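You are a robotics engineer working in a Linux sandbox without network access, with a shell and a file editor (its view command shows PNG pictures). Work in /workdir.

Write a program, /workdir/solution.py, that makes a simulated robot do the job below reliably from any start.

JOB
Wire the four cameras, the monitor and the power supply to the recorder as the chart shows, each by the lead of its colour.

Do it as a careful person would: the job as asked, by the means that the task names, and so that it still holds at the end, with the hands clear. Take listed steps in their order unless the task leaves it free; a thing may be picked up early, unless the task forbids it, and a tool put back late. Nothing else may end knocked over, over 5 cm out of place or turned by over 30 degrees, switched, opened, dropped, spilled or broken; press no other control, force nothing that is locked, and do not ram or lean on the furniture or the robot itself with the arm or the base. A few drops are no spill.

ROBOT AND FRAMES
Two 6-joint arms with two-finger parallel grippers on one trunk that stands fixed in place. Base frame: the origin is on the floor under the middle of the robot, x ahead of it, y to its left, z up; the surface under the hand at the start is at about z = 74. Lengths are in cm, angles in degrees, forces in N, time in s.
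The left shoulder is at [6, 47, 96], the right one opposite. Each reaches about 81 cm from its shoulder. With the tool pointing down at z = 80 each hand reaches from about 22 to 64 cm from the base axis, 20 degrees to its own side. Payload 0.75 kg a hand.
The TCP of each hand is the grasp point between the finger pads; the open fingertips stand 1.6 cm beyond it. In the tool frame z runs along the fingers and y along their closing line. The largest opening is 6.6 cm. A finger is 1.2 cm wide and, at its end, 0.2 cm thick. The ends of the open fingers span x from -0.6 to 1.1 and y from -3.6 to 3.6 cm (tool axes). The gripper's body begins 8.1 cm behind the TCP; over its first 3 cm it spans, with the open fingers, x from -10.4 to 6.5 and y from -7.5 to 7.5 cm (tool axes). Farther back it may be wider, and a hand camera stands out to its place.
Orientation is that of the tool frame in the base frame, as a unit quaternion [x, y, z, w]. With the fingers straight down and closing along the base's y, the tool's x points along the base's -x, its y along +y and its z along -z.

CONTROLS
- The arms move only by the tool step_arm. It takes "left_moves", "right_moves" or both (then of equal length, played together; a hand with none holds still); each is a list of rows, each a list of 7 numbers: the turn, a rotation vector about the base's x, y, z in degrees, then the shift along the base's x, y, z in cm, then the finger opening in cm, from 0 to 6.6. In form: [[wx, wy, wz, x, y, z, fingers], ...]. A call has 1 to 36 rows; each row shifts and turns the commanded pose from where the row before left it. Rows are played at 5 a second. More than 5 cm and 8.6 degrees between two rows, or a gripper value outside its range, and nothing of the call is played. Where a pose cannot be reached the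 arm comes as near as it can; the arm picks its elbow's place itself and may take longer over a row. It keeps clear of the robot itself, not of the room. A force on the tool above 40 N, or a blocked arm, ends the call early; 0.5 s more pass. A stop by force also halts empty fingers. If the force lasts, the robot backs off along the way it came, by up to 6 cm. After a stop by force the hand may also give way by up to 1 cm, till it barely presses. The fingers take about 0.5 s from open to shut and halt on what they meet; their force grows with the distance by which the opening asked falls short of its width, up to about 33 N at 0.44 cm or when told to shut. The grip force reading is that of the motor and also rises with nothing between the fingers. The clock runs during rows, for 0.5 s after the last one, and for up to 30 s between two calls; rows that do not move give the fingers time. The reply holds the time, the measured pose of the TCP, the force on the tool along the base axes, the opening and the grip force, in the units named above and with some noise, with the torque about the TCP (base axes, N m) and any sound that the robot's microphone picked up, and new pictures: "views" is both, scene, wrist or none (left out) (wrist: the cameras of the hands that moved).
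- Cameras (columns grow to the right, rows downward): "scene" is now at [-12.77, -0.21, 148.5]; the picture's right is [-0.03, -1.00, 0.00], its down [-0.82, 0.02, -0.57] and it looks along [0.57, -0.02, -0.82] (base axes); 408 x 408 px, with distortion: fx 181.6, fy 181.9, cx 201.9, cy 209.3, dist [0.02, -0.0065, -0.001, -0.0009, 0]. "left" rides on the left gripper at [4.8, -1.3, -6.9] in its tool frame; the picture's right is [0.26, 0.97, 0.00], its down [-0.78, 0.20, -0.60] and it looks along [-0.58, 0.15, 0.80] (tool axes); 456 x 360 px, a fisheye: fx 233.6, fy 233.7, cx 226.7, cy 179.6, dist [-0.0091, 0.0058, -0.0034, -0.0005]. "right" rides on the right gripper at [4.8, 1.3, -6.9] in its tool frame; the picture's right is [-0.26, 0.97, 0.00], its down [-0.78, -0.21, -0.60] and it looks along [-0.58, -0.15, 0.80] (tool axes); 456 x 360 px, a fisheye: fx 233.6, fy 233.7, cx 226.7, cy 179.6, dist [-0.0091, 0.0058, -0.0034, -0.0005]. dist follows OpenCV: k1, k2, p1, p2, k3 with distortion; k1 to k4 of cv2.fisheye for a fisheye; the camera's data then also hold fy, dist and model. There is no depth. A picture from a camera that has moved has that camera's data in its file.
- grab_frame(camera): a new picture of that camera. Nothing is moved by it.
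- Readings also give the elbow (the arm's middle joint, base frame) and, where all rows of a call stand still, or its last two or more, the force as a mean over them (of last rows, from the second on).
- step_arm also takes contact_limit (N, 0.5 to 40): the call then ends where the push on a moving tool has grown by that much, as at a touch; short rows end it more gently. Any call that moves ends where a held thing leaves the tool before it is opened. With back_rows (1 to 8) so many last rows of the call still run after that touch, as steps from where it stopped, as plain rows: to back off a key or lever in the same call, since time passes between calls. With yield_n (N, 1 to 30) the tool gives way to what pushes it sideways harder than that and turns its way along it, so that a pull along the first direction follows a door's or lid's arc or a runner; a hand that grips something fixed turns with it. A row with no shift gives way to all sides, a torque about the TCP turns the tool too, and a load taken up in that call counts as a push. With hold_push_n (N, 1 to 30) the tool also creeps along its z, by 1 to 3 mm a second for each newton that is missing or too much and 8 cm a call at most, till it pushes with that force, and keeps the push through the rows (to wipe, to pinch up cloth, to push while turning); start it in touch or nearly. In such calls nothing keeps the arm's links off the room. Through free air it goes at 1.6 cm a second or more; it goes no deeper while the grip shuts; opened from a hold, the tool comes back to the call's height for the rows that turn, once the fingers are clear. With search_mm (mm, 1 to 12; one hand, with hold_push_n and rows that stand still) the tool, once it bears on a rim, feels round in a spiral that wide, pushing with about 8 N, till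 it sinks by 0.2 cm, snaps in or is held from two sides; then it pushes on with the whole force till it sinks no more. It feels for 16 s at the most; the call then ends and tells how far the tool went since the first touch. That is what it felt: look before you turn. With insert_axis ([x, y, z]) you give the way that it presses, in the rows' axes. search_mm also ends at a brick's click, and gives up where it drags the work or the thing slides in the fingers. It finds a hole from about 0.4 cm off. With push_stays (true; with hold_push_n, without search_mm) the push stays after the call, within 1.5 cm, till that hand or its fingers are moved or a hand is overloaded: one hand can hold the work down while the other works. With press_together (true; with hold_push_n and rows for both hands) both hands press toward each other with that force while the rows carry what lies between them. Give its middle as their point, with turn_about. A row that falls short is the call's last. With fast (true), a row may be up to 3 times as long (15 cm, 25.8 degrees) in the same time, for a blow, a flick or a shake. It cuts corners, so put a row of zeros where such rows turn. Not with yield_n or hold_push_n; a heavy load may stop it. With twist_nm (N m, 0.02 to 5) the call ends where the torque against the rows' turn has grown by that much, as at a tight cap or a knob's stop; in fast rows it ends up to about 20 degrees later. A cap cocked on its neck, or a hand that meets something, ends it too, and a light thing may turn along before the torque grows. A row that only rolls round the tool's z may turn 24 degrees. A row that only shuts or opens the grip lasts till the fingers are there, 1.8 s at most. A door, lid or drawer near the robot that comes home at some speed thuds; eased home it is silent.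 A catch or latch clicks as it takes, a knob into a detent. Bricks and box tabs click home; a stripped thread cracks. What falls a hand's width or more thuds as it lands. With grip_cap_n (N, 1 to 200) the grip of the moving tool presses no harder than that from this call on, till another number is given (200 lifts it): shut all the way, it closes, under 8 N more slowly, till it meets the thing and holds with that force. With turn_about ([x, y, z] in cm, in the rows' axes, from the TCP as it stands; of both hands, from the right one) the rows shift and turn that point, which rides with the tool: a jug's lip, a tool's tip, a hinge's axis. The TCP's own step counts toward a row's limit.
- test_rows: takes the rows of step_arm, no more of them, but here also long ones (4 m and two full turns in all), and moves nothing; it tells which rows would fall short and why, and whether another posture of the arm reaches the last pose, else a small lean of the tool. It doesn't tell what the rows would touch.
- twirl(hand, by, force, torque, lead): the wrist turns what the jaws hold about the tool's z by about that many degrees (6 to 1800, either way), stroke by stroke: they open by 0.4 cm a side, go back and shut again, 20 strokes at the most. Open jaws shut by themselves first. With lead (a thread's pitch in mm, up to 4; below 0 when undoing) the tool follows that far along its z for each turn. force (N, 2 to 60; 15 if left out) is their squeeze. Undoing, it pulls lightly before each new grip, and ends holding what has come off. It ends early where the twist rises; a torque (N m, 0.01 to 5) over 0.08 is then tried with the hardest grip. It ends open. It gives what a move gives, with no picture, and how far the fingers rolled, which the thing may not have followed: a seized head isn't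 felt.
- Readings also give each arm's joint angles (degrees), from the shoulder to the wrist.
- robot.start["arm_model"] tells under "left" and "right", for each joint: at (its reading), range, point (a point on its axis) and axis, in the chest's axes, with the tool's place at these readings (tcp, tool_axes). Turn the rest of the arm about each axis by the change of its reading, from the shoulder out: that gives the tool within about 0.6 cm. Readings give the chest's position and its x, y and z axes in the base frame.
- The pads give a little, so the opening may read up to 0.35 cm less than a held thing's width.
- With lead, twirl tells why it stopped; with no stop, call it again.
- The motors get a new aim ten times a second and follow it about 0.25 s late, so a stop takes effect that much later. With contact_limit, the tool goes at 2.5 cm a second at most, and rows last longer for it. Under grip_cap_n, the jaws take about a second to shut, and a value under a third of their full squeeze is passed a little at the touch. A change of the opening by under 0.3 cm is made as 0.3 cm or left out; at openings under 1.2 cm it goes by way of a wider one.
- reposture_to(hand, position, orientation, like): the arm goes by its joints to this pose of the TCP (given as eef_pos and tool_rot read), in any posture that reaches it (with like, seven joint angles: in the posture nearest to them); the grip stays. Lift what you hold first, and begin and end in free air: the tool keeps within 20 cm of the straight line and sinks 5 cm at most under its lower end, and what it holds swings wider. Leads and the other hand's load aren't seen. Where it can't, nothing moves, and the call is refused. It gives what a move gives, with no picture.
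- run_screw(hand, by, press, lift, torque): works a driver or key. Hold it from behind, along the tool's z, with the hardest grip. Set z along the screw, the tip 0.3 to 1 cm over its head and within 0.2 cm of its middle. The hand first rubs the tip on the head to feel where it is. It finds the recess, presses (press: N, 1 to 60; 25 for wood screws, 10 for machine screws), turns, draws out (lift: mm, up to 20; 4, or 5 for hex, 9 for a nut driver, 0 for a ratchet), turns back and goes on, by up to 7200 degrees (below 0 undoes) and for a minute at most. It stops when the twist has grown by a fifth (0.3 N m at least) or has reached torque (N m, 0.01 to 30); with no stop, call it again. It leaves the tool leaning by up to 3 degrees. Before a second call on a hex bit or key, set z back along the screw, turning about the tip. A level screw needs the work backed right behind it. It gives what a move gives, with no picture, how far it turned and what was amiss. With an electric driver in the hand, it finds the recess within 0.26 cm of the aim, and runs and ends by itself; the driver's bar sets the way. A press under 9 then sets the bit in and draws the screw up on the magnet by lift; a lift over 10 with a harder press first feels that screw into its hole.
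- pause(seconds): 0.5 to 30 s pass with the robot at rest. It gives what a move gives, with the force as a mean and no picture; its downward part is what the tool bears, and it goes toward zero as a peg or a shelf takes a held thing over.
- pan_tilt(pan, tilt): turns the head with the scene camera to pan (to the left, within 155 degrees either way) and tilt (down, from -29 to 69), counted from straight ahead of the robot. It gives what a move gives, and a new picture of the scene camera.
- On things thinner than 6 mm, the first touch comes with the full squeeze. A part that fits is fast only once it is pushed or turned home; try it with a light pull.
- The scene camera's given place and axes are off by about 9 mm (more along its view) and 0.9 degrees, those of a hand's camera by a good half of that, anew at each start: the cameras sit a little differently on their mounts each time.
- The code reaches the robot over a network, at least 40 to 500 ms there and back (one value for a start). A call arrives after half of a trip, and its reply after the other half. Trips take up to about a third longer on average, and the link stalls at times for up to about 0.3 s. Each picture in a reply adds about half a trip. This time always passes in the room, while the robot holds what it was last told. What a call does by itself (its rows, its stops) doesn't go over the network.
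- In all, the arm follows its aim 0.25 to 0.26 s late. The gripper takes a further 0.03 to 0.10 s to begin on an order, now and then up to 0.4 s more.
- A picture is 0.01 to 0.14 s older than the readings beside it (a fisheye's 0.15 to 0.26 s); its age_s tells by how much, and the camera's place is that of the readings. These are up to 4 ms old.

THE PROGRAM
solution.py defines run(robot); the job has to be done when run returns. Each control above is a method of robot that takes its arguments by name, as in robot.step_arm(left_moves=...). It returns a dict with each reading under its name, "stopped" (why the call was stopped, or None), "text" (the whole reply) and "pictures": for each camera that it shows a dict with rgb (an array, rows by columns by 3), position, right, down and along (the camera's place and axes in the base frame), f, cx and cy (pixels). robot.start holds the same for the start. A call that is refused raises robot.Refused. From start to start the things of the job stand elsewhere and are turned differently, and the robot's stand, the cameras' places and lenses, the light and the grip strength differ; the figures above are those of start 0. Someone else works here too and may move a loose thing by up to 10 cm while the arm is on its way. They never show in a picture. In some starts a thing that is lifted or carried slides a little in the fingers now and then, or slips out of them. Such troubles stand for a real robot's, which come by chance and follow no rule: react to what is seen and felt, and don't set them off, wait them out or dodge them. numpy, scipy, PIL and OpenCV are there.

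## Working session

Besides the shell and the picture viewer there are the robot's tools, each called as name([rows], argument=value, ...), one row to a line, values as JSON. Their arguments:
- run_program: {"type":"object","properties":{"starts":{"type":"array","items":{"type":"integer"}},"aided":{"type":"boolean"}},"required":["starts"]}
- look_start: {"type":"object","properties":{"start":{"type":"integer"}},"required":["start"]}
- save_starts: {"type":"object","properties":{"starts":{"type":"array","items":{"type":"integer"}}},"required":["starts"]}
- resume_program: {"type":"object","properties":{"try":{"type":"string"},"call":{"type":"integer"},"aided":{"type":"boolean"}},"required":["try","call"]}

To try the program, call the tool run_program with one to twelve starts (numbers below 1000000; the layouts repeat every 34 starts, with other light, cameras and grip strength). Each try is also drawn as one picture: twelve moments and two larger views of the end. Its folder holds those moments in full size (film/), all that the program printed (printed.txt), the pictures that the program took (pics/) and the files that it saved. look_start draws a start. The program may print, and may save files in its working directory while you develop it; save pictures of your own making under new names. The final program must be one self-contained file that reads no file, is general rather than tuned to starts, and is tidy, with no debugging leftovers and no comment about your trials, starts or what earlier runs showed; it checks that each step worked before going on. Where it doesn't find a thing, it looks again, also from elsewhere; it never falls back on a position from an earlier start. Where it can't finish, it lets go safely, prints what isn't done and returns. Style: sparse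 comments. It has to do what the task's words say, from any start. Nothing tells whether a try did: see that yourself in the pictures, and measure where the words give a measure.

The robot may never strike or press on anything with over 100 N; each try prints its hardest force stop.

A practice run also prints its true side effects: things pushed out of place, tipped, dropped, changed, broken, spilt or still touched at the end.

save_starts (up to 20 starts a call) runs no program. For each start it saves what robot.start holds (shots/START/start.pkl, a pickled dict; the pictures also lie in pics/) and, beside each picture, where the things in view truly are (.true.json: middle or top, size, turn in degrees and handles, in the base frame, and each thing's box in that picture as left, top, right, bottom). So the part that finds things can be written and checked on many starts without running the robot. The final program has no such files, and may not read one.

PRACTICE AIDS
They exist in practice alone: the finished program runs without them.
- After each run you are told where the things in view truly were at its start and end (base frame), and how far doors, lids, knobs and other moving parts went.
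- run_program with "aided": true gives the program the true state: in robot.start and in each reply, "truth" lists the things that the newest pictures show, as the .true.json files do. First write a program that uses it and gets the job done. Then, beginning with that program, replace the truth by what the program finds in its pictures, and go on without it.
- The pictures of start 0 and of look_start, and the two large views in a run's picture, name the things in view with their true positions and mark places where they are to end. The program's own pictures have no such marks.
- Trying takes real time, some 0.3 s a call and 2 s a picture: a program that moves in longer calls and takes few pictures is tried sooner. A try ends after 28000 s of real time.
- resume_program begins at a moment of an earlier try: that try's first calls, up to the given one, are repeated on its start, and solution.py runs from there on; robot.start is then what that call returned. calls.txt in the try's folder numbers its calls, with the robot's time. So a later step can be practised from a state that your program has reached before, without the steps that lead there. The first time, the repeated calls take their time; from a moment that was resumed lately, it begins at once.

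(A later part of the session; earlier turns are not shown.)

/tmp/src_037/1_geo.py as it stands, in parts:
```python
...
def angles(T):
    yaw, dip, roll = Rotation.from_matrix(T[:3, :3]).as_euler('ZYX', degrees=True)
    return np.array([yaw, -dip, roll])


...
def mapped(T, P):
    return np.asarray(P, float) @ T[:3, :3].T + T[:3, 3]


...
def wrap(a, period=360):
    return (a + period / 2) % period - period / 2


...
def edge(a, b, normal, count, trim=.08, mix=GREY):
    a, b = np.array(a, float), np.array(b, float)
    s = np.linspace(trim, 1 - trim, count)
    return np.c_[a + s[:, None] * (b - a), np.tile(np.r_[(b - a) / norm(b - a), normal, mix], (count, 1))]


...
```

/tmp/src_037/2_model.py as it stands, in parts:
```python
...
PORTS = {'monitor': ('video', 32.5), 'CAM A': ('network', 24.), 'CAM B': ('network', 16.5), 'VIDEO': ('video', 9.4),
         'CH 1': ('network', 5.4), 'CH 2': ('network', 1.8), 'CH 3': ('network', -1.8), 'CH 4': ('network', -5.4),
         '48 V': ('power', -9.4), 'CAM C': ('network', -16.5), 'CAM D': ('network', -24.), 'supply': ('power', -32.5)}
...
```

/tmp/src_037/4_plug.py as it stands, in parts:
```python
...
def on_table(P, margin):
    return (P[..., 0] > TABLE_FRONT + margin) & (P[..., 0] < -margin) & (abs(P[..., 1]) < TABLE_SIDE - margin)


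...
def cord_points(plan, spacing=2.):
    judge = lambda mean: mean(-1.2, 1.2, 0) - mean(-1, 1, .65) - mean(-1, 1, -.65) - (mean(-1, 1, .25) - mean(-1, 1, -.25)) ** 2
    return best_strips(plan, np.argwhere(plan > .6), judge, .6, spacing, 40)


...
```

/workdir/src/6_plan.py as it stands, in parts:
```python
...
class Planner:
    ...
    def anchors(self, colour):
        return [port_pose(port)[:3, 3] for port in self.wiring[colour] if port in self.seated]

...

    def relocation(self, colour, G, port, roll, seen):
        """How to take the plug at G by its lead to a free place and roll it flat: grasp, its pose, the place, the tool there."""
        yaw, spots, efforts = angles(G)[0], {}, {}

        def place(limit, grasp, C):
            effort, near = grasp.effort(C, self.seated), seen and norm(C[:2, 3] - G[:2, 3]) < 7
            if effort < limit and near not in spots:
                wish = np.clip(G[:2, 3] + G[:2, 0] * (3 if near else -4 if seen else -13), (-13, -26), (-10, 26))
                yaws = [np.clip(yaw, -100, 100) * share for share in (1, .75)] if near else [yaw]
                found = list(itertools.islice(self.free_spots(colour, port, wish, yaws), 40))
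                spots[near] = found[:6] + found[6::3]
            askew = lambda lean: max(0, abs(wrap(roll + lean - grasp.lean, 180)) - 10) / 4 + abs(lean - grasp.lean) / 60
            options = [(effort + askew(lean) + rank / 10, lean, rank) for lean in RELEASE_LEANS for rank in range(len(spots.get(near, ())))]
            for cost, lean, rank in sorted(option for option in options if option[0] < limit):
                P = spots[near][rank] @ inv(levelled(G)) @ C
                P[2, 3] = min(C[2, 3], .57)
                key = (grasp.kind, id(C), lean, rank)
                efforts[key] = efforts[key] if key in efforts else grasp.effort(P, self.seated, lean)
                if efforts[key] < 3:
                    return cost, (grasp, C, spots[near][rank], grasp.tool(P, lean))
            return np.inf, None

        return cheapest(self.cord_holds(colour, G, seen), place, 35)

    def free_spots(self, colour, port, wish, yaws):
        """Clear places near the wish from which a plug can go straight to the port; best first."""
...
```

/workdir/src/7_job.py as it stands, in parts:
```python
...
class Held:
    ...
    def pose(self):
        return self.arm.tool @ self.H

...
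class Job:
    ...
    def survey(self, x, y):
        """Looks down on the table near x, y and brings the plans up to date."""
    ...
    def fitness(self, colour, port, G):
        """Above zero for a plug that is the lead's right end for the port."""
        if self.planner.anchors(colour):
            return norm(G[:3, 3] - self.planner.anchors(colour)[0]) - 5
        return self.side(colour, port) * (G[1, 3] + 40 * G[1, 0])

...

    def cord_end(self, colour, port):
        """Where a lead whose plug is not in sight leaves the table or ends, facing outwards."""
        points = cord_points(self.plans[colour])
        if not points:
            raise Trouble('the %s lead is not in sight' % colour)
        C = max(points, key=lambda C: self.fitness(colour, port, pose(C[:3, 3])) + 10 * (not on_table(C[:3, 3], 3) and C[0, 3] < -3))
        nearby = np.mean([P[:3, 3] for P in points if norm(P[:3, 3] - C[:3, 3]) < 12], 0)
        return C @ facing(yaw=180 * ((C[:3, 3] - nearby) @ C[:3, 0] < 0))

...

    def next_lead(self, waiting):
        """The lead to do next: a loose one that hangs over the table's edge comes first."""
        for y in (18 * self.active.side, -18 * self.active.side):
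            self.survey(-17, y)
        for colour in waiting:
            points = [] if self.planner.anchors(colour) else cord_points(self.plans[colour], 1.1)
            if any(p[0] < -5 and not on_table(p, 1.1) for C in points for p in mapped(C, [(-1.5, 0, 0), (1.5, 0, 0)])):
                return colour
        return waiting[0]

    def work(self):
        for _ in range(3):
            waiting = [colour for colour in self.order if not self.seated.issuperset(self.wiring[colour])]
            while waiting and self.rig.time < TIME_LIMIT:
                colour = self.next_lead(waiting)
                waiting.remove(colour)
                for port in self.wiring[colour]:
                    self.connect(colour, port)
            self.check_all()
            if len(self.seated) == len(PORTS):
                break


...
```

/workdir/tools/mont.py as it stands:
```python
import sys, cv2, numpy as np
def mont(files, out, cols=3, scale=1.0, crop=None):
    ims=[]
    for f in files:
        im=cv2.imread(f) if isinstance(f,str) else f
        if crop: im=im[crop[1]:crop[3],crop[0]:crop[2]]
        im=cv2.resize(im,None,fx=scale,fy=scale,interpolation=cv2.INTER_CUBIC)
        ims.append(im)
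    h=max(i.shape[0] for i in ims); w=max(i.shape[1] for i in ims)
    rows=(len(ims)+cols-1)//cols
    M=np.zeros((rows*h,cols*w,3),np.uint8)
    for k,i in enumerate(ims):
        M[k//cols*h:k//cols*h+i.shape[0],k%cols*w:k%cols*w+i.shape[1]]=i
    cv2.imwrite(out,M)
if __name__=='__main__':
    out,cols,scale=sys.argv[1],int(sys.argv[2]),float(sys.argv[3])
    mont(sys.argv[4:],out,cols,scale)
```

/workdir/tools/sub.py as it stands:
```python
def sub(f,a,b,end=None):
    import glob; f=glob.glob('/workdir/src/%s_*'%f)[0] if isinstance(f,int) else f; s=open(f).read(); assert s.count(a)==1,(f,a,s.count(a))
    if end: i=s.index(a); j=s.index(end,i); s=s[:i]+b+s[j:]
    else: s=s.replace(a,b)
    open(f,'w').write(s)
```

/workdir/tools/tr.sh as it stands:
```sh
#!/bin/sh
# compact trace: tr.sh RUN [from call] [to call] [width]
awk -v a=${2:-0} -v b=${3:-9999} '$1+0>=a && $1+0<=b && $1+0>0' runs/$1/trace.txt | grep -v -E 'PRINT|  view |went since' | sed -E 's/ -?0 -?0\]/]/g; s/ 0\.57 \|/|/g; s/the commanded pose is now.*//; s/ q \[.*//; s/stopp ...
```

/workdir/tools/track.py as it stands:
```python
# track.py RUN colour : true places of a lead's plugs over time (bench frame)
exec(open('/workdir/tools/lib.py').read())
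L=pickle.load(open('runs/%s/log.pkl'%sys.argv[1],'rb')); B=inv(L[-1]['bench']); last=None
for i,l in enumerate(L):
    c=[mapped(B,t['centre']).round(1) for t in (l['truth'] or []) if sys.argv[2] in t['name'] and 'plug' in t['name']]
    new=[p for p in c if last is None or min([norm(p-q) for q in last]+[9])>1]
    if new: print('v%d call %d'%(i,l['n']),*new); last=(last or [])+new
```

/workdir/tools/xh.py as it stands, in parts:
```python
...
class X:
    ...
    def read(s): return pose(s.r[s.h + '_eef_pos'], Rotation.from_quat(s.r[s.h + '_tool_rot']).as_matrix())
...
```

View /workdir/v/a.png

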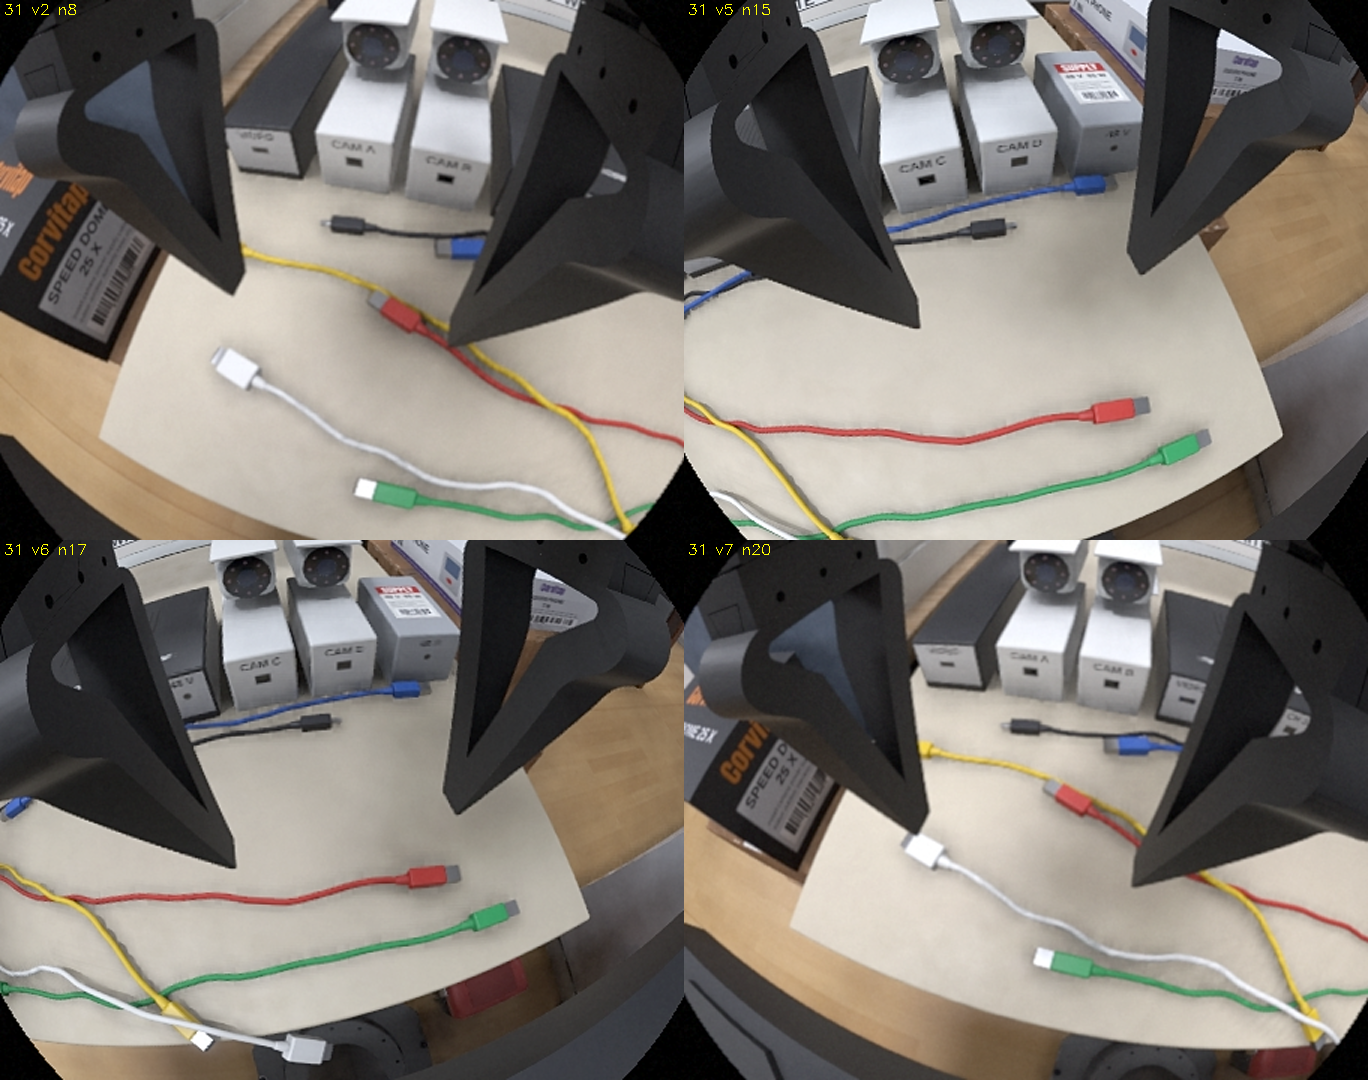

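```bash
cd /workdir && cat tools/pushes.py; python3 tools/pushes.py runs/038_start* runs/037_start* | grep -E 'monitor|VIDEO' | cut -c1-200
```

```text
# pushes.py RUNDIRS : one line per push_home
import sys,re
for d in sys.argv[1:]:
    port=grasp=fit=rel=None
    for l in open(d+'/trace.txt'):
        m=re.search(r'== advance (\w+) (.*) \d',l)
        if m: port=m.group(2)
        m=re.search(r'pick .*<(\w+) p(\d+) l(-?\d+)',l)
        if m: grasp=m.groups()
        m=re.search(r'fit v\d+ \w+ \[.*\| (\S+) (\S+) (\S+)\].*shows \S+ (?:true \[.*\] (\S+) (\S+))?',l)
        if m: fit=m.groups()
        m=re.search(r'fit_for .* tip \[(.*)\] rel \[(.*)\]',l)
        if m: rel=m.groups()
        m=re.search(r'push_home \(\) -> (\w+) (.*)',l)
        if m:
            w=[x.split() for x in m.group(2).split('|')][:-1]
            err='' if fit[3] is None else 'dyaw %2d drise %2d'%(int(fit[3])-int(fit[0]),int(fit[4])-int(fit[1]))
            print(d[-7:],l.split()[0],'%-7s'%port,grasp[0][0],'rel',rel[1].split()[1],'tipz',rel[0].split()[2],m.group(1)[0],len(w),'y',w[0][1],w[-1][1],'z',w[0][2],w[-1][2],err)
_start0 370 monitor l rel 21. tipz -0.42 T 2 y -0.02 -0.02 z 0.11 0.09 dyaw  0 drise  1
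_start0 398 VIDEO   l rel 37. tipz -0.63 T 3 y -0.20 -0.21 z 0.01 0.02 dyaw -2 drise  0
_start1 351 monitor l rel 21. tipz -0.36 T 1 y -0.06 -0.06 z -0.01 -0.01 dyaw -2 drise  1
_start1 385 VIDEO   l rel 28. tipz -0.29 T 3 y -0.09 -0.09 z -0.06 -0.06 dyaw -1 drise  1
start11 491 monitor l rel 18. tipz -0.36 T 6 y -0.11 -0.05 z -0.06 -0.02! dyaw -1 drise  1
start11 534 VIDEO   l rel 24. tipz -0.34 T 3 y -0.14 -0.18 z -0.00 -0.02 dyaw  0 drise  1
start12 234 monitor l rel 11. tipz -0.56 T 1 y -0.05 -0.05 z 0.17 0.17 dyaw  0 drise -3
start12 262 VIDEO   l rel 19. tipz -0.41 T 5 y -0.07 -0.12 z -0.04 -0.04 dyaw  0 drise  4
start14 328 monitor l rel 22. tipz -0.45 T 2 y -0.02 -0.03 z 0.03 0.03 dyaw -1 drise  1
start14 373 VIDEO   l rel 29. tipz -0.26 T 2 y -0.04 -0.05 z -0.05 -0.03 dyaw -1 drise  1
_start2 344 monitor l rel 15. tipz -0.46 T 1 y -0.00 -0.00 z 0.03 0.03 dyaw  0 drise  2
_start2 388 VIDEO   l rel 37. tipz -0.24 T 2 y 0.08 0.12 z -0.05 -0.02 dyaw  1 drise  0
start31 45 monitor l rel 13. tipz -0.45 F 6 y 0.05 0.07 z -0.22 -0.34 dyaw -1 drise -1
start31 61 monitor l rel 14. tipz -0.74 F 4 y 0.04 0.13 z -0.10 -0.36 dyaw -1 drise  0
_start4 310 monitor l rel 22. tipz -0.46 T 2 y -0.04 -0.07 z -0.01 -0.00 dyaw  0 drise  2
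_start4 362 VIDEO   l rel 32. tipz -0.26 T 2 y -0.04 -0.05 z -0.01 0.01 dyaw -1 drise  0
_start5 279 monitor l rel 4. tipz -0.79 T 1 y -0.05 -0.05 z 0.13 0.13 dyaw  0 drise -3
_start5 303 VIDEO   l rel 22. tipz -0.54 T 2 y -0.00 -0.01 z 0.02 0.05 dyaw  0 drise  3
_start6 401 monitor l rel 14. tipz -0.36 T 2 y -0.07 -0.07 z -0.13 -0.16 dyaw -1 drise  0
_start6 435 VIDEO   l rel 19. tipz -0.25 F 10 y 0.01 -0.05 z 0.02 -0.49 dyaw  0 drise  3
_start6 528 VIDEO   l rel 15. tipz -0.42 T 2 y 0.03 0.03 z 0.01 0.02 dyaw -1 drise  2
_start8 269 monitor l rel 21. tipz -0.47 T 3 y -0.07 -0.13 z 0.09 0.03 dyaw  0 drise  2
_start8 299 VIDEO   l rel 31. tipz -0.47 T 2 y -0.01 -0.04 z -0.31 -0.36 dyaw  0 drise  1
_start9 386 monitor l rel 22. tipz -0.41 T 2 y -0.00 0.01 z 0.11 0.13 dyaw -1 drise  2
_start9 412 VIDEO   l rel 22. tipz -0.22 T 3 y -0.15 -0.21 z 0.02 0.04 dyaw -1 drise  0
_start0 474 monitor l rel 22. tipz -0.4 T 2 y -0.07 -0.06 z 0.07 0.08 dyaw  0 drise  1
_start0 529 VIDEO   l rel 28. tipz 0.13 T 2 y 0.05 0.00 z 0.02 0.00 dyaw -3 drise  2
start10 375 monitor l rel 21. tipz -0.46 T 1 y -0.08 -0.08 z 0.04 0.04 dyaw  0 drise  2
start10 401 VIDEO   l rel 25. tipz -0.17 T 2 y -0.02 -0.07 z -0.00 0.01 dyaw -1 drise  1
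start13 219 monitor l rel 16. tipz -0.36 T 5 y -0.02 -0.08 z -0.07 -0.04 dyaw  0 drise  5
start13 246 VIDEO   l rel 23. tipz 0.2 T 4 y -0.04 -0.14 z -0.01 0.16 dyaw -2 drise  3
start20 307 monitor l rel 6. tipz -0.58 T 8 y -0.03 -0.10 z -0.08 -0.14 dyaw  0 drise  2
start20 338 VIDEO   l rel 10. tipz -0.3 T 6 y -0.09 0.00 z 0.12 0.06 dyaw -1 drise -2
start21 381 monitor l rel 9. tipz -0.26 T 5 y 0.07 0.00 z -0.20 -0.29 dyaw  0 drise  2
start21 407 VIDEO   l rel 22. tipz -0.49 T 7 y -0.05 -0.08 z 0.02 -0.18 dyaw  0 drise  2
start24 294 monitor l rel 20. tipz -0.28 T 2 y 0.02 0.03 z -0.02 -0.02 dyaw  0 drise  0
start24 318 VIDEO   l rel 31. tipz 0.14 T 2 y 0.03 0.02 z -0.03 -0.04 dyaw -1 drise  1
start27 309 monitor l rel 21. tipz -0.43 T 2 y -0.05 -0.07 z 0.07 0.05 dyaw  0 drise  2
start27 333 VIDEO   l rel 29. tipz -0.57 T 2 y -0.04 -0.05 z 0.02 0.02 dyaw -1 drise  0
_start3 344 monitor l rel 14. tipz -0.44 T 6 y 0.06 0.06 z -0.21 -0.29 dyaw  0 drise  0
_start3 366 VIDEO   l rel 21. tipz -0.21 T 2 y -0.09 -0.10 z 0.02 0.04 dyaw  0 drise  1
_start4 373 monitor l rel 21. tipz -0.25 T 1 y -0.03 -0.03 z -0.00 -0.00 dyaw  0 drise  1
_start4 397 VIDEO   l rel 35. tipz -0.23 T 2 y -0.09 -0.07 z 0.05 0.08 dyaw -1 drise -1
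_start6 558 monitor l rel 9. tipz -0.58 F 8 y -0.02 -0.01 z -0.07 -0.26 dyaw  0 drise  2
_start6 587 monitor l rel 12. tipz -0.16 T 3 y -0.09 -0.11 z -0.09 -0.10! dyaw -1 drise -1
_start6 758 VIDEO   l rel 14. tipz -0.07 F 8 y -0.04 -0.06 z 0.00 -0.68 dyaw -1 drise  3
_start7 348 monitor l rel 8. tipz -0.72 T 10 y -0.00 -0.03 z -0.07 -0.06 dyaw  0 drise  5
_start7 388 VIDEO   l rel 21. tipz -0.09 T 4 y 0.04 0.09 z -0.04 0.03 dyaw -2 drise  2
```

```bash
cd /workdir && tools/tr.sh 037_start31 0 140 190 | grep -v survey | head -50;  python3 tools/track.py 037_start31 white
```

```text
 20 39 next_lead ((blue black yellow red white green)) -> (blue (CAM D CH 3))
 20 39 == advance blue CAM D 0
 23 45 fit v8 blue [-1.36 -30.20 0.61 | -95 -0 2] 0.84 (m 0.97 f 0.99 s 0.27 sur 1) true [ -1.2 -30.7 0.7] -95 0
 23 45 fit v8 blue [-3.50 0.94 2.66 | 102 2 -16] 0.82 (m 1.00 f 0.69 s 0.00 sh 0.58 sur 4) true [-3.6 13.6 0.9] 102 -3
 23 45 fit v8 blue [-2.38 1.46 0.79 | -91 10 -63] 0.75 (m 0.78 f 0.82 s 0.00 sur 9) true [-3.6 13.6 0.9] 102 -3
 23 45 fit v8 blue [-1.03 -28.88 0.77 | 65 1 -5] 0.50 (m 0.57 f 0.83 s 0.29 sur 9) true [ -1.2 -30.7 0.7] -95 0
 23 45 find (blue CAM D) -> [-1.36 -30.20 0.61 | -95 -0 2]
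 23 45 direct (CAM D 9) -> None
 23 45 cord_hold (0 True) -> (<right p5 l-26 f0 s0.0 o1.5> [-1.25 -21.60 0.30 | 90])
 34 70 take (<right p5 l-26 f0 s0.0 o1.5> [-1.25 -21.60 0.30 | 90] ) -> [-0.94 -21.53 0.30 | 90] width 0.38 tool [-0.71 -21.53 0.38 | 90]
 38 78 shift (CAM D) -> None
 38 78 == advance blue CAM D 0
 40 83 fit v11 blue [-8.89 -26.30 0.60 | -90 -5 -2] 0.98 (m 1.00 f 0.96 s 0.00 sur 1) true [ -8.8 -26.6 1. ] -89 -9
 40 83 fit v11 blue [-2.88 0.66 0.08 | 71 -7 75] 0.75 (m 0.80 f 0.81 s 0.09 sur 3) true [-3.1 16.6 0.9] 100 -3
 40 83 fit v11 blue [-9.18 -17.76 3.04 | 75 -2 68] 0.68 (m 0.60 f 0.80 s 0.04 sh 0.90 sur 1) true [ -8.8 -26.6 1. ] -89 -9
 40 83 fit v11 blue [-4.39 -3.78 0.99 | -103 3 -80] 0.75 (m 0.78 f 0.78 s 0.03 sur 4) true [-3.1 16.6 0.9] 100 -3
 40 83 find (blue CAM D) -> [-8.89 -26.30 0.60 | -90 -5 -2]
 40 83 direct (CAM D 9) -> <right p20 l0 f0 s0.0 o2.6>
 43 97 fit v12 blue [-8.97 -26.38 0.58 | -88 -8 -2] 0.95 (m 0.90 f 1.00 s 0.00 sur 0) true [ -8.8 -26.6 1. ] -89 -9
 45 100 fit v13 blue [-8.90 -26.45 0.55 | -88 -9 -4] 0.93 (m 0.87 f 1.00 s 0.00 sur 0) true [ -8.8 -26.6 1. ] -89 -9
 48 105 take (<right p20 l0 f0 s0.0 o2.6> [-8.89 -26.30 0.60 | -90 -5 -2] ) -> [-8.90 -26.45 0.55 | -88 -9 -4] width 1.30 tool [-9.13 -26.41 0.59 | -89 -9 -0]
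 48 105 pick (<right p20 l0 f0 s0.0 o2.6>) -> held 1.30
 50 110 fit v14 blue [-9.50 -23.88 4.94 | -2 3 1] 0.79 (m 0.61 f 0.97 s 0.00 sh 0.48 sur 1) shows 9.8 true [ -9.4 -24. 5.3] -2 -2
 50 110 fit_for (CAM D ) -> True tip [ 0.21 0.01 -0.49] rel [ 1. 13. -1.]
 52 112 fit v15 blue [-4.49 -24.10 4.58 | 0] 0.81 (m 0.65 f 0.98 s 0.00 sh 0.48 sur 1) shows 9.6 true [ -4.4 -24.3 5.1] 0 -5
 54 118 enter (CAM D) -> True 0.01 0.10 0.54 | 0.26 -0.01 0.14
 56 121 . heard: snap 
 57 123 push_home () -> True 0.80 0.06 -0.02 | 1.27 0.06 -0.06 | 1.31 0.03 -0.07
 59 127 plug_in (held 1.30 CAM D False) -> None
 59 127 == advance blue CH 3 0
 62 134 fit v16 blue [-7.30 9.93 0.56 | 59 -2 -9] 0.95 (m 0.93 f 1.00 s 0.01 sh 0.82 sur 1) true [-6.6 9.9 0.9] 59 0
 62 134 fit v16 blue [-2.72 -27.32 0.44 | 170 -2 -29] 0.65 (m 0.84 f 0.52 s 0.04 sur 3) true [ -1.2 -24.3 4.2] 0 -1
 62 134 fit v16 blue [-5.19 -26.31 0.36 | 164 -4 47] 0.55 (m 0.67 f 0.51 s 0.00 sur 8) true [ -1.2 -24.3 4.2] 0 -1
 62 134 find (blue CH 3) -> [-7.30 9.93 0.56 | 59 -2 -9]
 62 134 direct (CH 3 9) -> <left p20 l0 f0 s0.0 o2.6>
 64 143 fit v17 blue [-7.33 9.95 0.53 | 59 -2 -1] 0.99 (m 0.98 f 1.00 s 0.00 sur 1) true [-6.6 9.8 0.9] 59 0
 66 145 fit v18 blue [-7.34 9.95 0.51 | 59 -1 1] 1.00 (m 1.00 f 1.00 s 0.00 sur 0) true [-6.6 9.8 0.9] 59 0
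 69 151 take (<left p20 l0 f0 s0.0 o2.6> [-7.30 9.93 0.56 | 59 -2 -9] ) -> [-7.34 9.95 0.51 | 59 -1 1] width 1.30 tool [-7.34 10.09 0.62 | 59]
 69 151 pick (<left p20 l0 f0 s0.0 o2.6>) -> held 1.30
 71 155 fit v19 blue [-9.32 -1.62 5.24 | 2 -4 -1] 1.00 (m 1.00 f 1.00 s 0.00 sh 0.48 sur 1) shows 10.4 true [-8.8 -1.8 5.6] 2 -3
 71 155 fit_for (CH 3 ) -> True tip [ 0.04 -0. -0.38] rel [-1. 21. 1.]
 73 158 fit v20 blue [-4.56 -1.89 4.41 | -0] 1.00 (m 1.00 f 1.00 s 0.00 sh 0.47 sur 1) shows 10.0 true [-3.9 -2.2 4.8] -1 1
 77 169 enter (CH 3) -> True -0.08 -0.07 0.59 | -0.09 0.05 0.49 | 0.01 0.13 0.24 | 0.38 0.09 0.21
 80 173 . heard: snap 
 81 175 push_home () -> True 0.74 0.11 0.02 | 0.98 0.14 0.02 | 1.15 0.18 0.05 | 1.16 0.07 0.02
 83 178 plug_in (held 1.30 CH 3 False) -> None
 88 188 next_lead ((black yellow red white green)) -> (black (supply 48 V))
 88 188 == advance black supply 0
 90 191 fit v23 black [-8.61 -18.25 0.62 | -115 0 -2] 0.97 (m 0.98 f 0.96 s 0.00 sur 0) true [ -8.3 -18.5 0.8] -116 0
 90 191 find (black supply) -> [-8.61 -18.25 0.62 | -115 0 -2]
v0 call 4 [-16.9  27.7   0.6] [-29.8 -13.3  -1.6]
v79 call 305 [-48.9   4.9 -71.3] [-30.3  34.6 -73.3]
```

```bash
cd /workdir && tools/tr.sh 038_start6 0 2000 170 | grep -v -E 'survey|fit v|enter|push_home|heard| \. ' | awk '/yellow CH 4/{f=1} f' | head -60
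```

```text
104 200 == advance yellow CH 4 0
107 206 find (yellow CH 4) -> [-10.01 22.19 0.61 | 95 1 0]
107 206 direct (CH 4 9) -> None
107 206 relocation (CH 4 0 True) -> (<left p5 l0 f0 s-2.6 o2.0> [-10.01 22.19 0.61 | 95 1 0] [-11.50 12.00| 95] [-11.29 9.67 1.57 | -85 -5 -180])
114 222 take (<left p5 l0 f0 s-2.6 o2.0> [-10.01 22.19 0.61 | 95 1 0] ) -> [-9.90 21.98 0.71 | 95 -2 -2] width 0.55 tool [-9.98 21.86 0.60 | 95]
118 229 shift (CH 4) -> None
118 229 == advance yellow CH 4 0
120 234 find (yellow CH 4) -> [-12.01 21.66 0.45 | 92 -2 -10]
120 234 direct (CH 4 9) -> None
120 234 relocation (CH 4 0 True) -> (<left p5 l0 f0 s-2.6 o2.0> [-12.01 21.66 0.45 | 92 -2 -10] [-13.00 14.00| 92] [-12.93 11.67 1.57 | -88 -5 180])
128 248 take (<left p5 l0 f0 s-2.6 o2.0> [-12.01 21.66 0.45 | 92 -2 -10] ) -> [-12.04 21.46 0.72 | 93 -2 -7] width 0.57 tool [-12.35 21.56 0.67 | 93]
132 255 shift (CH 4) -> None
132 255 == advance yellow CH 4 0
134 259 find (yellow CH 4) -> [-12.65 21.42 0.60 | 90 -2 -1]
134 259 direct (CH 4 9) -> None
134 259 relocation (CH 4 0 True) -> (<left p5 l0 f0 s-2.6 o2.0> [-12.65 21.42 0.60 | 90 -2 -1] [-13.00 14.00| 90] [-13.01 11.67 1.57 | -90 -5 -180])
142 274 take (<left p5 l0 f0 s-2.6 o2.0> [-12.65 21.42 0.60 | 90 -2 -1] ) -> [-12.56 21.32 0.73 | 93 -2 -5] width 0.57 tool [-12.71 21.49 0.62 | 92]
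146 281 shift (CH 4) -> None
146 281 == advance yellow CH 4 0
148 285 find (yellow CH 4) -> [-15.24 19.00 0.86 | 118 4 -12]
148 285 direct (CH 4 9) -> None
148 285 relocation (CH 4 0 True) -> (<left p5 l0 f180 s-2.6 o2.0> [-15.24 19.00 0.86 | 118 4 -12] [-13.00 12.00| 100] [-12.50 9.18 1.57 | 100 -5 180])
156 301 take (<left p5 l0 f180 s-2.6 o2.0> [-15.24 19.00 0.86 | 118 4 -12] ) -> [-15.03 19.05 1.03 | 118 3 -26] width 0.57 tool [-15.15 19.12 1.01 | 118 3 0]
160 308 shift (CH 4) -> None
160 308 == advance yellow CH 4 0
162 312 find (yellow CH 4) -> [-16.25 19.05 0.83 | 117 6 -13]
162 312 direct (CH 4 9) -> None
162 312 relocation (CH 4 0 True) -> (<left p5 l0 f180 s0.0 o2.0> [-13.85 14.10 0.30 | 130] [-13.00 12.00| 100] [-12.06 6.32 1.50 | 113 -5 180])
170 328 take (<left p5 l0 f180 s0.0 o2.0> [-13.85 14.10 0.30 | 130] ) -> [-13.41 13.92 0.30 | 130] width 0.36 tool [-13.97 13.56 0.41 | 130 0 1]
175 337 shift (CH 4) -> None
175 337 == advance yellow CH 4 0
177 340 find (yellow CH 4) -> [-14.18 20.23 0.54 | 96 -1 -10]
177 340 direct (CH 4 9) -> None
177 340 relocation (CH 4 0 True) -> (<left p5 l0 f0 s-2.6 o2.0> [-14.18 20.23 0.54 | 96 -1 -10] [-14.50 14.00| 96] [-14.24 11.68 1.57 | -84 -5 180])
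185 356 take (<left p5 l0 f0 s-2.6 o2.0> [-14.18 20.23 0.54 | 96 -1 -10] ) -> [-14.25 20.18 0.56 | 96 2 -18] width 0.62 tool [-14.71 20.16 0.63 | 95]
189 363 shift (CH 4) -> None
189 363 == advance yellow CH 4 0
191 368 find (yellow CH 4) -> [-15.52 17.67 0.47 | 118 2 -14]
191 368 direct (CH 4 9) -> <right p35 l-12 f0 s-0.3 o2.6>
202 388 take (<right p35 l-12 f0 s-0.3 o2.6> [-15.52 17.67 0.47 | 118 2 -14] ) -> [-15.58 17.40 0.79 | 115 -1 -13] width 1.30 tool [-15.44 17.66 0.78 | 114 1 -1]
202 388 pick (<right p35 l-12 f0 s-0.3 o2.6>) -> held 1.30
204 394 fit_for (CH 4 ) -> True tip [-0.3 -0.03 -0.23] rel [-1. 36. 1.]
216 415 plug_in (held 1.30 CH 4 False) -> None
221 424 next_lead ((black red white green)) -> black
221 424 == advance black supply 0
226 432 find (black supply) -> [-8.27 -37.05 0.55 | -81 0 -4]
226 432 direct (supply 9) -> <right p12 l0 f0 s-0.3 o2.4>
235 446 take (<right p12 l0 f0 s-0.3 o2.4> [-8.27 -37.05 0.55 | -81 0 -4] ) -> [-8.13 -36.76 0.81 | -81 -3 -1] width 1.09 tool [-8.47 -37.05 0.74 | -81 1 -1]
235 446 pick (<right p12 l0 f0 s-0.3 o2.4>) -> held 1.09
237 450 fit_for (supply ) -> True tip [-0.17 -0.04 -0.6 ] rel [ 1. 12. -1.]
255 480 fit_for (supply ) -> True tip [ 0.18 -0.01 -0.23] rel [-1. 10. -0.]
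266 496 fit_for (supply ) -> False tip [ 1.01 -0.03 -0.9 ] rel [-2. 4. -0.]
266 496 !! plug_in (held 1.09 supply False) the black plug sits badly in the fingers
270 503 lay (held 1.09 supply) -> None
270 503 == advance black supply 1
272 505 find (black supply) -> [-7.07 -34.64 0.61 | -56 1 -5]
272 505 direct (supply 9) -> <right p35 l0 f0 s0.0 o2.4>
280 518 take (<right p35 l0 f0 s0.0 o2.4> [-7.07 -34.64 0.61 | -56 1 -5] ) -> [-7.14 -34.28 0.80 | -56 -2 -4] width 1.09 tool [-7.14 -34.42 0.69 | -56]
280 518 pick (<right p35 l0 f0 s0.0 o2.4>) -> held 1.09
282 522 fit_for (supply ) -> True tip [ 0.02 -0.04 -0.41] rel [ 0. 35. 0.]
```

```bash
cd /workdir && grep -E 'relocation .* False\)|cord_hold .* False\)|not in sight' runs/03[378]_start*/trace.txt | cut -c1-220 | head -40; grep -h 'PRINT' runs/03[78]_start*/trace.txt | sed -E 's/^ *[0-9]+ +[0-9]+ PRINT //; s/^[^:]*: //; s/(green|red|blue|yellow|white|black)/C/; s/[0-9]\.[0-9]+/N/' | sort | uniq -c | sort -rn
```

```text
runs/033_start0/trace.txt:135  270 cord_hold (black [-5.15 -0.45 0.80 | 50 -0 0] 0 False) -> (<right p5 l0 f0 s0.0 o2.0> [-7.40 -4.20 0.30 | 60 -0 0])
runs/033_start31/trace.txt:264  599 cord_hold (yellow [-24.95 -4.95 0.80 | -120 -0 0] 0 False) -> (<left p5 l0 f0 s0.0 o2.0> [-18.95 0.30 0.30 | 40 -0 0])
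runs/033_start31/trace.txt:425  940 !! shift (white None monitor) the white lead is not in sight
runs/033_start31/trace.txt:425  940 PRINT monitor: the white lead is not in sight
runs/033_start31/trace.txt:445  975 !! shift (white None monitor) the white lead is not in sight
runs/033_start31/trace.txt:445  975 PRINT monitor: the white lead is not in sight
runs/033_start31/trace.txt:465 1010 !! shift (white None monitor) the white lead is not in sight
runs/033_start31/trace.txt:465 1010 PRINT monitor: the white lead is not in sight
runs/033_start31/trace.txt:485 1044 !! shift (white None monitor) the white lead is not in sight
runs/033_start31/trace.txt:485 1044 PRINT monitor: the white lead is not in sight
runs/033_start31/trace.txt:505 1080 !! shift (white None monitor) the white lead is not in sight
runs/033_start31/trace.txt:505 1080 PRINT monitor: the white lead is not in sight
runs/033_start31/trace.txt:525 1114 !! shift (white None monitor) the white lead is not in sight
runs/033_start31/trace.txt:525 1114 PRINT monitor: the white lead is not in sight
runs/033_start31/trace.txt:545 1149 !! shift (white None monitor) the white lead is not in sight
runs/033_start31/trace.txt:545 1149 PRINT monitor: the white lead is not in sight
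runs/033_start31/trace.txt:565 1184 !! shift (white None monitor) the white lead is not in sight
runs/033_start31/trace.txt:565 1184 PRINT monitor: the white lead is not in sight
runs/033_start31/trace.txt:585 1219 !! shift (white None VIDEO) the white lead is not in sight
runs/033_start31/trace.txt:585 1219 PRINT VIDEO: the white lead is not in sight
runs/033_start31/trace.txt:605 1254 !! shift (white None VIDEO) the white lead is not in sight
runs/033_start31/trace.txt:605 1254 PRINT VIDEO: the white lead is not in sight
runs/033_start4/trace.txt:313  601 cord_hold (white [-15.50 36.45 0.80 | 80 -0 0] 0 False) -> (<left p5 l0 f0 s0.0 o2.0> [-15.65 34.35 0.30 | 90 -0 0])
runs/033_start4/trace.txt:343  662 cord_hold (white [-13.40 35.70 0.80 | 90 -0 0] 0 False) -> (<left p5 l0 f0 s0.0 o2.0> [-13.55 33.60 0.30 | -90 -0 0])
runs/037_start0/trace.txt:143  270 cord_hold (black [-5.30 -0.60 0.80 | 50 -0 0] 0 False) -> (<right p5 l0 f180 s0.0 o1.5> [-7.40 -4.05 0.30 | -120 -0 0])
runs/037_start21/trace.txt: 42   64 cord_hold (black [-1.10 -34.95 0.80 | -90 -0 0] 0 False) -> (<right p20 l19 f0 s0.0 o2.0> [-1.85 -22.50 0.30 | -80 -0 0])
runs/037_start21/trace.txt: 70  111 cord_hold (black [-1.10 -34.35 0.80 | -90 -0 0] 0 False) -> (<right p5 l19 f0 s0.0 o2.0> [-2.30 -19.35 0.30 | -80 -0 0])
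runs/037_start31/trace.txt:481 1047 !! shift (white None monitor) the white lead is not in sight
runs/037_start31/trace.txt:481 1047 PRINT monitor: the white lead is not in sight
runs/037_start31/trace.txt:501 1081 !! shift (white None monitor) the white lead is not in sight
runs/037_start31/trace.txt:501 1081 PRINT monitor: the white lead is not in sight
runs/037_start31/trace.txt:520 1112 !! shift (white None VIDEO) the white lead is not in sight
runs/037_start31/trace.txt:520 1112 PRINT VIDEO: the white lead is not in sight
runs/037_start31/trace.txt:540 1146 !! shift (white None VIDEO) the white lead is not in sight
runs/037_start31/trace.txt:540 1146 PRINT VIDEO: the white lead is not in sight
runs/037_start31/trace.txt:703 1464 !! shift (white None monitor) the white lead is not in sight
runs/037_start31/trace.txt:703 1464 PRINT monitor: the white lead is not in sight
runs/037_start31/trace.txt:723 1499 !! shift (white None monitor) the white lead is not in sight
runs/037_start31/trace.txt:723 1499 PRINT monitor: the white lead is not in sight
runs/037_start31/trace.txt:742 1530 cord_hold (white [-14.15 -22.05 0.80 | -30 -0 0] 0 False) -> None
     29 the C plug sits badly in the fingers
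     24 the grip on the C plug is N cm wide
     22 the C plug is not where it seemed to be
     19 all twelve plugs are home
     13 the C lead is not in sight
     11 the grip on the C lead is N cm wide
      8 there is no room for the hand
      8 the C lead is not where it seemed to be
      8 no hand can take the C lead to a free place
      5 the C plug slipped out
      5 the C plug does not show clearly in the fingers
      3 the left hand was held up
      2 the right hand was held up
      2 monitor, VIDEO
      1 the C plug does not go into CH 4
      1 the C plug does not go into CAM C
      1 no hand can get at the C lead
      1 VIDEO
      1 CH 3
      1 CAM A, CH 2
```

```bash
cd /workdir && grep -E 'next_lead' runs/038_start*/trace.txt | sed -E 's/runs.038_//; s/.trace.txt//' | awk '{a=$0; sub(/.*\(\(/,"",a); split(a,w,/[ )]/); if (w[1]!=$NF) print}'; cat /tmp/f.py | head -50; cat tools/lib.py
```

```text
start11:344  689 next_lead ((red white green)) -> green
start31: 20   38 next_lead ((blue black yellow red white green)) -> white
start9:216  398 next_lead ((yellow white red green)) -> green
import sys; sys.argv=['x']; exec(open('/tmp/t2.py').read().split("if __name__")[0])
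for st in (0,6):
  job=mkjob(st); pl=job.planner
  for c in pl.plans: pl.plans[c][:]=0
  for port,x,y,yaw in (('CAM A',-18,19,68),('CAM A',-9,26,66),('CAM A',-24,28,95),('CH 2',-11,-17,-61),('CH 2',-18,-26,-97),('CH 2',-22,-8,-100),('CH 4',-13,10,80),('VIDEO',-19,-3,-100),('CAM C',-11,-26,-76),('CH 3',-8,3,20)):
    G=facing((x,y,.6),yaw)
    for k in np.arange(1.5,20,.1):
        p=mapped(G,(-k,0,0)); i,j=((p[:2]-GRID[0,0,:2])/CELL).round().astype(int); cv2.circle(pl.plans['red'],(int(j),int(i)),1,1.,-1)
    out=[]
    for roll in (90,0):
        t0=time.time(); r=pl.relocation('red',G,port,roll,True)
        if r is None: out.append('None %.0fs'%(time.time()-t0)); continue
        g,C,S,T=r; l2=np.degrees(np.arcsin(T[2,1]))*(1 if g.flip==0 else -1)
        out.append('%s p%d f%d l%d>%d at %.0f spot %s yaw %d %.0fs'%(g.arm.name,g.pitch,g.flip,g.lean,l2,norm(C[:2,3]-G[:2,3]),S[:2,3],angles(S)[0],time.time()-t0))
    pl.plans['red'][:]=0
    print(st,port,x,y,yaw,' || '.join(out))
import glob, pickle, sys, time
sys.path.insert(0,'/workdir/tools')
for _f in sorted(glob.glob('/workdir/src/[1-8]_*.py')): exec(compile(open(_f).read(),_f,'exec'))
from mont import mont
np.set_printoptions(precision=2,suppress=True,linewidth=190)
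def rd(r,h):
    return np.delete(np.array(r[h+'_joint angles'],float),2), pose(r[h+'_eef_pos'],Rotation.from_quat(r[h+'_tool_rot']).as_matrix())
def draw(v,P,ok=None,s=2,im=None,col=(0,255,0),gamma=1,mask=False):
    if im is None:
        a=255*(v.rgb/255)**gamma
        if mask: a=a+(1-v.clear[...,None])*np.array([0,0,60])
        im=cv2.resize(np.clip(a,0,255).astype(np.uint8)[...,::-1],None,fx=s,fy=s,interpolation=cv2.INTER_CUBIC)
    for i,u in enumerate((v.project(P)+.5)*s-.5 if len(P) else []):
        if abs(u).max()<5000: cv2.circle(im,(int(round(u[0])),int(round(u[1]))),1 if s>1.5 else 0,col if ok is None or ok[i] else (0,0,255),-1)
    return im
def replay(path,calib=None):
    """calibrated views of a log: list of (k,hand,view,toolpose,width,n)"""
    L=pickle.load(open(path,'rb')); s=L[0][1]
    if 'arm_model' not in s: s=calib; L=[('',s)]+L
    C=Calibration(s,find_bench(View(s['pictures']['scene']))); last=dict(s); raw=[]
    for k,(tag,r) in enumerate(L):
        last.update({a:b for a,b in r.items() if a!='pictures'})
        for h in HANDS:
            if h in r.get('pictures',{}): raw.append((k,h,r['pictures'][h],*rd(last,h),last[h+'_grip_width']))
    mounts={}
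    for h in HANDS:
        R=[x for x in raw if x[1]==h]; mounts[h]=find_mount([(View(x[2]),x[5]) for x in R if x[5]>3][:5],inv(R[0][4])@View(R[0][2]).stated)
    out=[]
    for rep in (0,1):
        out=[]
        for k,h,pic,q,T,w in raw:
            v=View(pic); mask_fingers(v,mounts[h],w); P,n=C.fit(v,h,q,T,mounts[h]); v.T=P@mounts[h]; out.append((k,h,v,P,w,n))
    return C,mounts,out
def mk(d): v=View.__new__(View); v.__dict__.update(d); v.rgb=v.rgb.astype(np.float32); v.clear=v.clear.astype(np.float32); return v
def truth(st):
    import json
    return {(t['name'],tuple(t['centre'])):t for c in ('scene','left','right') for t in json.load(open(f'/workdir/shots/{st}/pics/000_{c}.true.json'))['things'] if 'plug' in t['name']}.values()
def crop(v,T,sh,s=4,half=170,ok=None,E=None,gamma=.7):
    if E is None: E=sh.edges(mapped(inv(T),v.T[:3,3]))
    im=np.pad(draw(v,mapped(T,E[:,:3]),ok,s=s,gamma=gamma),((half,half),(half,half),(0,0)))
    x,y=np.clip(v.project(T[:3,3]),0,(455,359))*s; x,y=int(x),int(y); return im[y:y+2*half,x:x+2*half]
```

```bash
cd /workdir && cp -r src /tmp/src_038 && cat tools/sub.py && python3 - <<'EOF'
exec(open('tools/sub.py').read())
sub(6, '''    def relocation(self, colour, G, port, roll, seen):
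''', '''    def swing(self, colour, C):
        """A place well on the table for the cord at C, and its yaw there. Pushed lengthwise a cord would only spring back."""
        ends = self.anchors(colour) or [P[:3, 3] for P in cord_points(self.plans[colour])]
        x, y, _ = max(ends, key=lambda end: norm(end - C[:3, 3]))
        across = np.sqrt(max(norm(C[:2, 3] - (x, y)) ** 2 - (x + 12) ** 2, 25))
        new = min(y + across, y - across, key=lambda new: abs(new - C[1, 3]) + 3 * max(0, abs(new) - 22))
        before, after = np.degrees(np.arctan2((C[1, 3] - y, new - y), (C[0, 3] - x, -12 - x)))
        return (-12, np.clip(new, -26, 26)), [wrap(angles(C)[0] + after - before)]

    def relocation(self, colour, G, port, roll, seen):
''')
sub(6, '''                wish = np.clip(G[:2, 3] + G[:2, 0] * (3 if near else -4 if seen else -13), (-13, -26), (-10, 26))
                yaws = [np.clip(yaw, -100, 100) * share for share in (1, .75)] if near else [yaw]
                found = list(itertools.islice(self.free_spots(colour, port, wish, yaws), 40))
''', '''                wish = np.clip(G[:2, 3] + G[:2, 0] * (3 if near else -4), (-13, -26), (-10, 26))
                yaws = [np.clip(yaw, -100, 100) * share for share in (1, .75)] if near else [yaw]
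                found = list(itertools.islice(self.free_spots(colour, port, *((wish, yaws) if seen else self.swing(colour, G))), 40))
''')
sub(7, '''    def cord_end(self, colour, port):
''', '''    def overhang(self, colour):
        """The places where a cord reaches the table's edge."""
        beyond = lambda P: (P[:, 0] < -5) & ~on_table(P, 1.1)
        return [C for C in cord_points(self.plans[colour], 1.1) if beyond(mapped(C, [(-1.5, 0, 0), (1.5, 0, 0)])).any()]

    def cord_end(self, colour, port):
''')
sub(7, '''        C = max(points, key=lambda C: self.fitness(colour, port, pose(C[:3, 3])) + 10 * (not on_table(C[:3, 3], 3) and C[0, 3] < -3))
''', '''        C = max(self.overhang(colour) or points, key=lambda C: self.fitness(colour, port, pose(C[:3, 3])))
''')
sub(7, '''    def next_lead(self, waiting):''', '''    def next_lead(self, waiting):
        """The lead to do next. A loose one that reaches over the table's edge could slide off: it is pulled in and comes first."""
        for y in (18 * self.active.side, -18 * self.active.side):
            self.survey(-17, y)
        colour = next((colour for colour in waiting if not self.planner.anchors(colour) and self.overhang(colour)), waiting[0])
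        self.planner.forget()
        for _ in range(3):
            if self.planner.anchors(colour) or not self.overhang(colour):
                break
            x, y = self.overhang(colour)[0][:2, 3]
            self.attempt(self.shift, colour, None, min(self.wiring[colour], key=lambda port: abs(PORTS[port][1] - y)))
            self.expected.pop(colour, None)
            self.survey(x, y)
        return colour

''', '    def work(self):')
EOF
grep -n "failed" src/*
```

```text
def sub(f,a,b,end=None):
    import glob; f=glob.glob('/workdir/src/%s_*'%f)[0] if isinstance(f,int) else f; s=open(f).read(); assert s.count(a)==1,(f,a,s.count(a))
    if end: i=s.index(a); j=s.index(end,i); s=s[:i]+b+s[j:]
    else: s=s.replace(a,b)
    open(f,'w').write(s)
src/6_plan.py:101:        self.failed, self.failed_places = [], []
src/6_plan.py:127:                    options.append((cost + extra + skew + 1.5 * self.failed.count(grasp.kind), grasp))
src/6_plan.py:139:            cost += 2 * sum(norm(C[:2, 3] - place) < 1.5 for place in self.failed_places)
src/6_plan.py:143:                yield cost + abs(lean) / 15 + pitch / 60 + flip / 360 * (C is G) + backwards + self.failed.count(grasp.kind), grasp, C
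src/7_job.py:274:        planner.failed.append(grasp.kind)
src/7_job.py:275:        planner.failed_places.append(C[:2, 3])
src/7_job.py:279:        planner.failed.pop()
src/7_job.py:367:        self.planner.failed.append(grasp.kind)
src/7_job.py:389:        self.planner.failed, self.planner.failed_places, self.on_side, misses = [], [], False, 0
```

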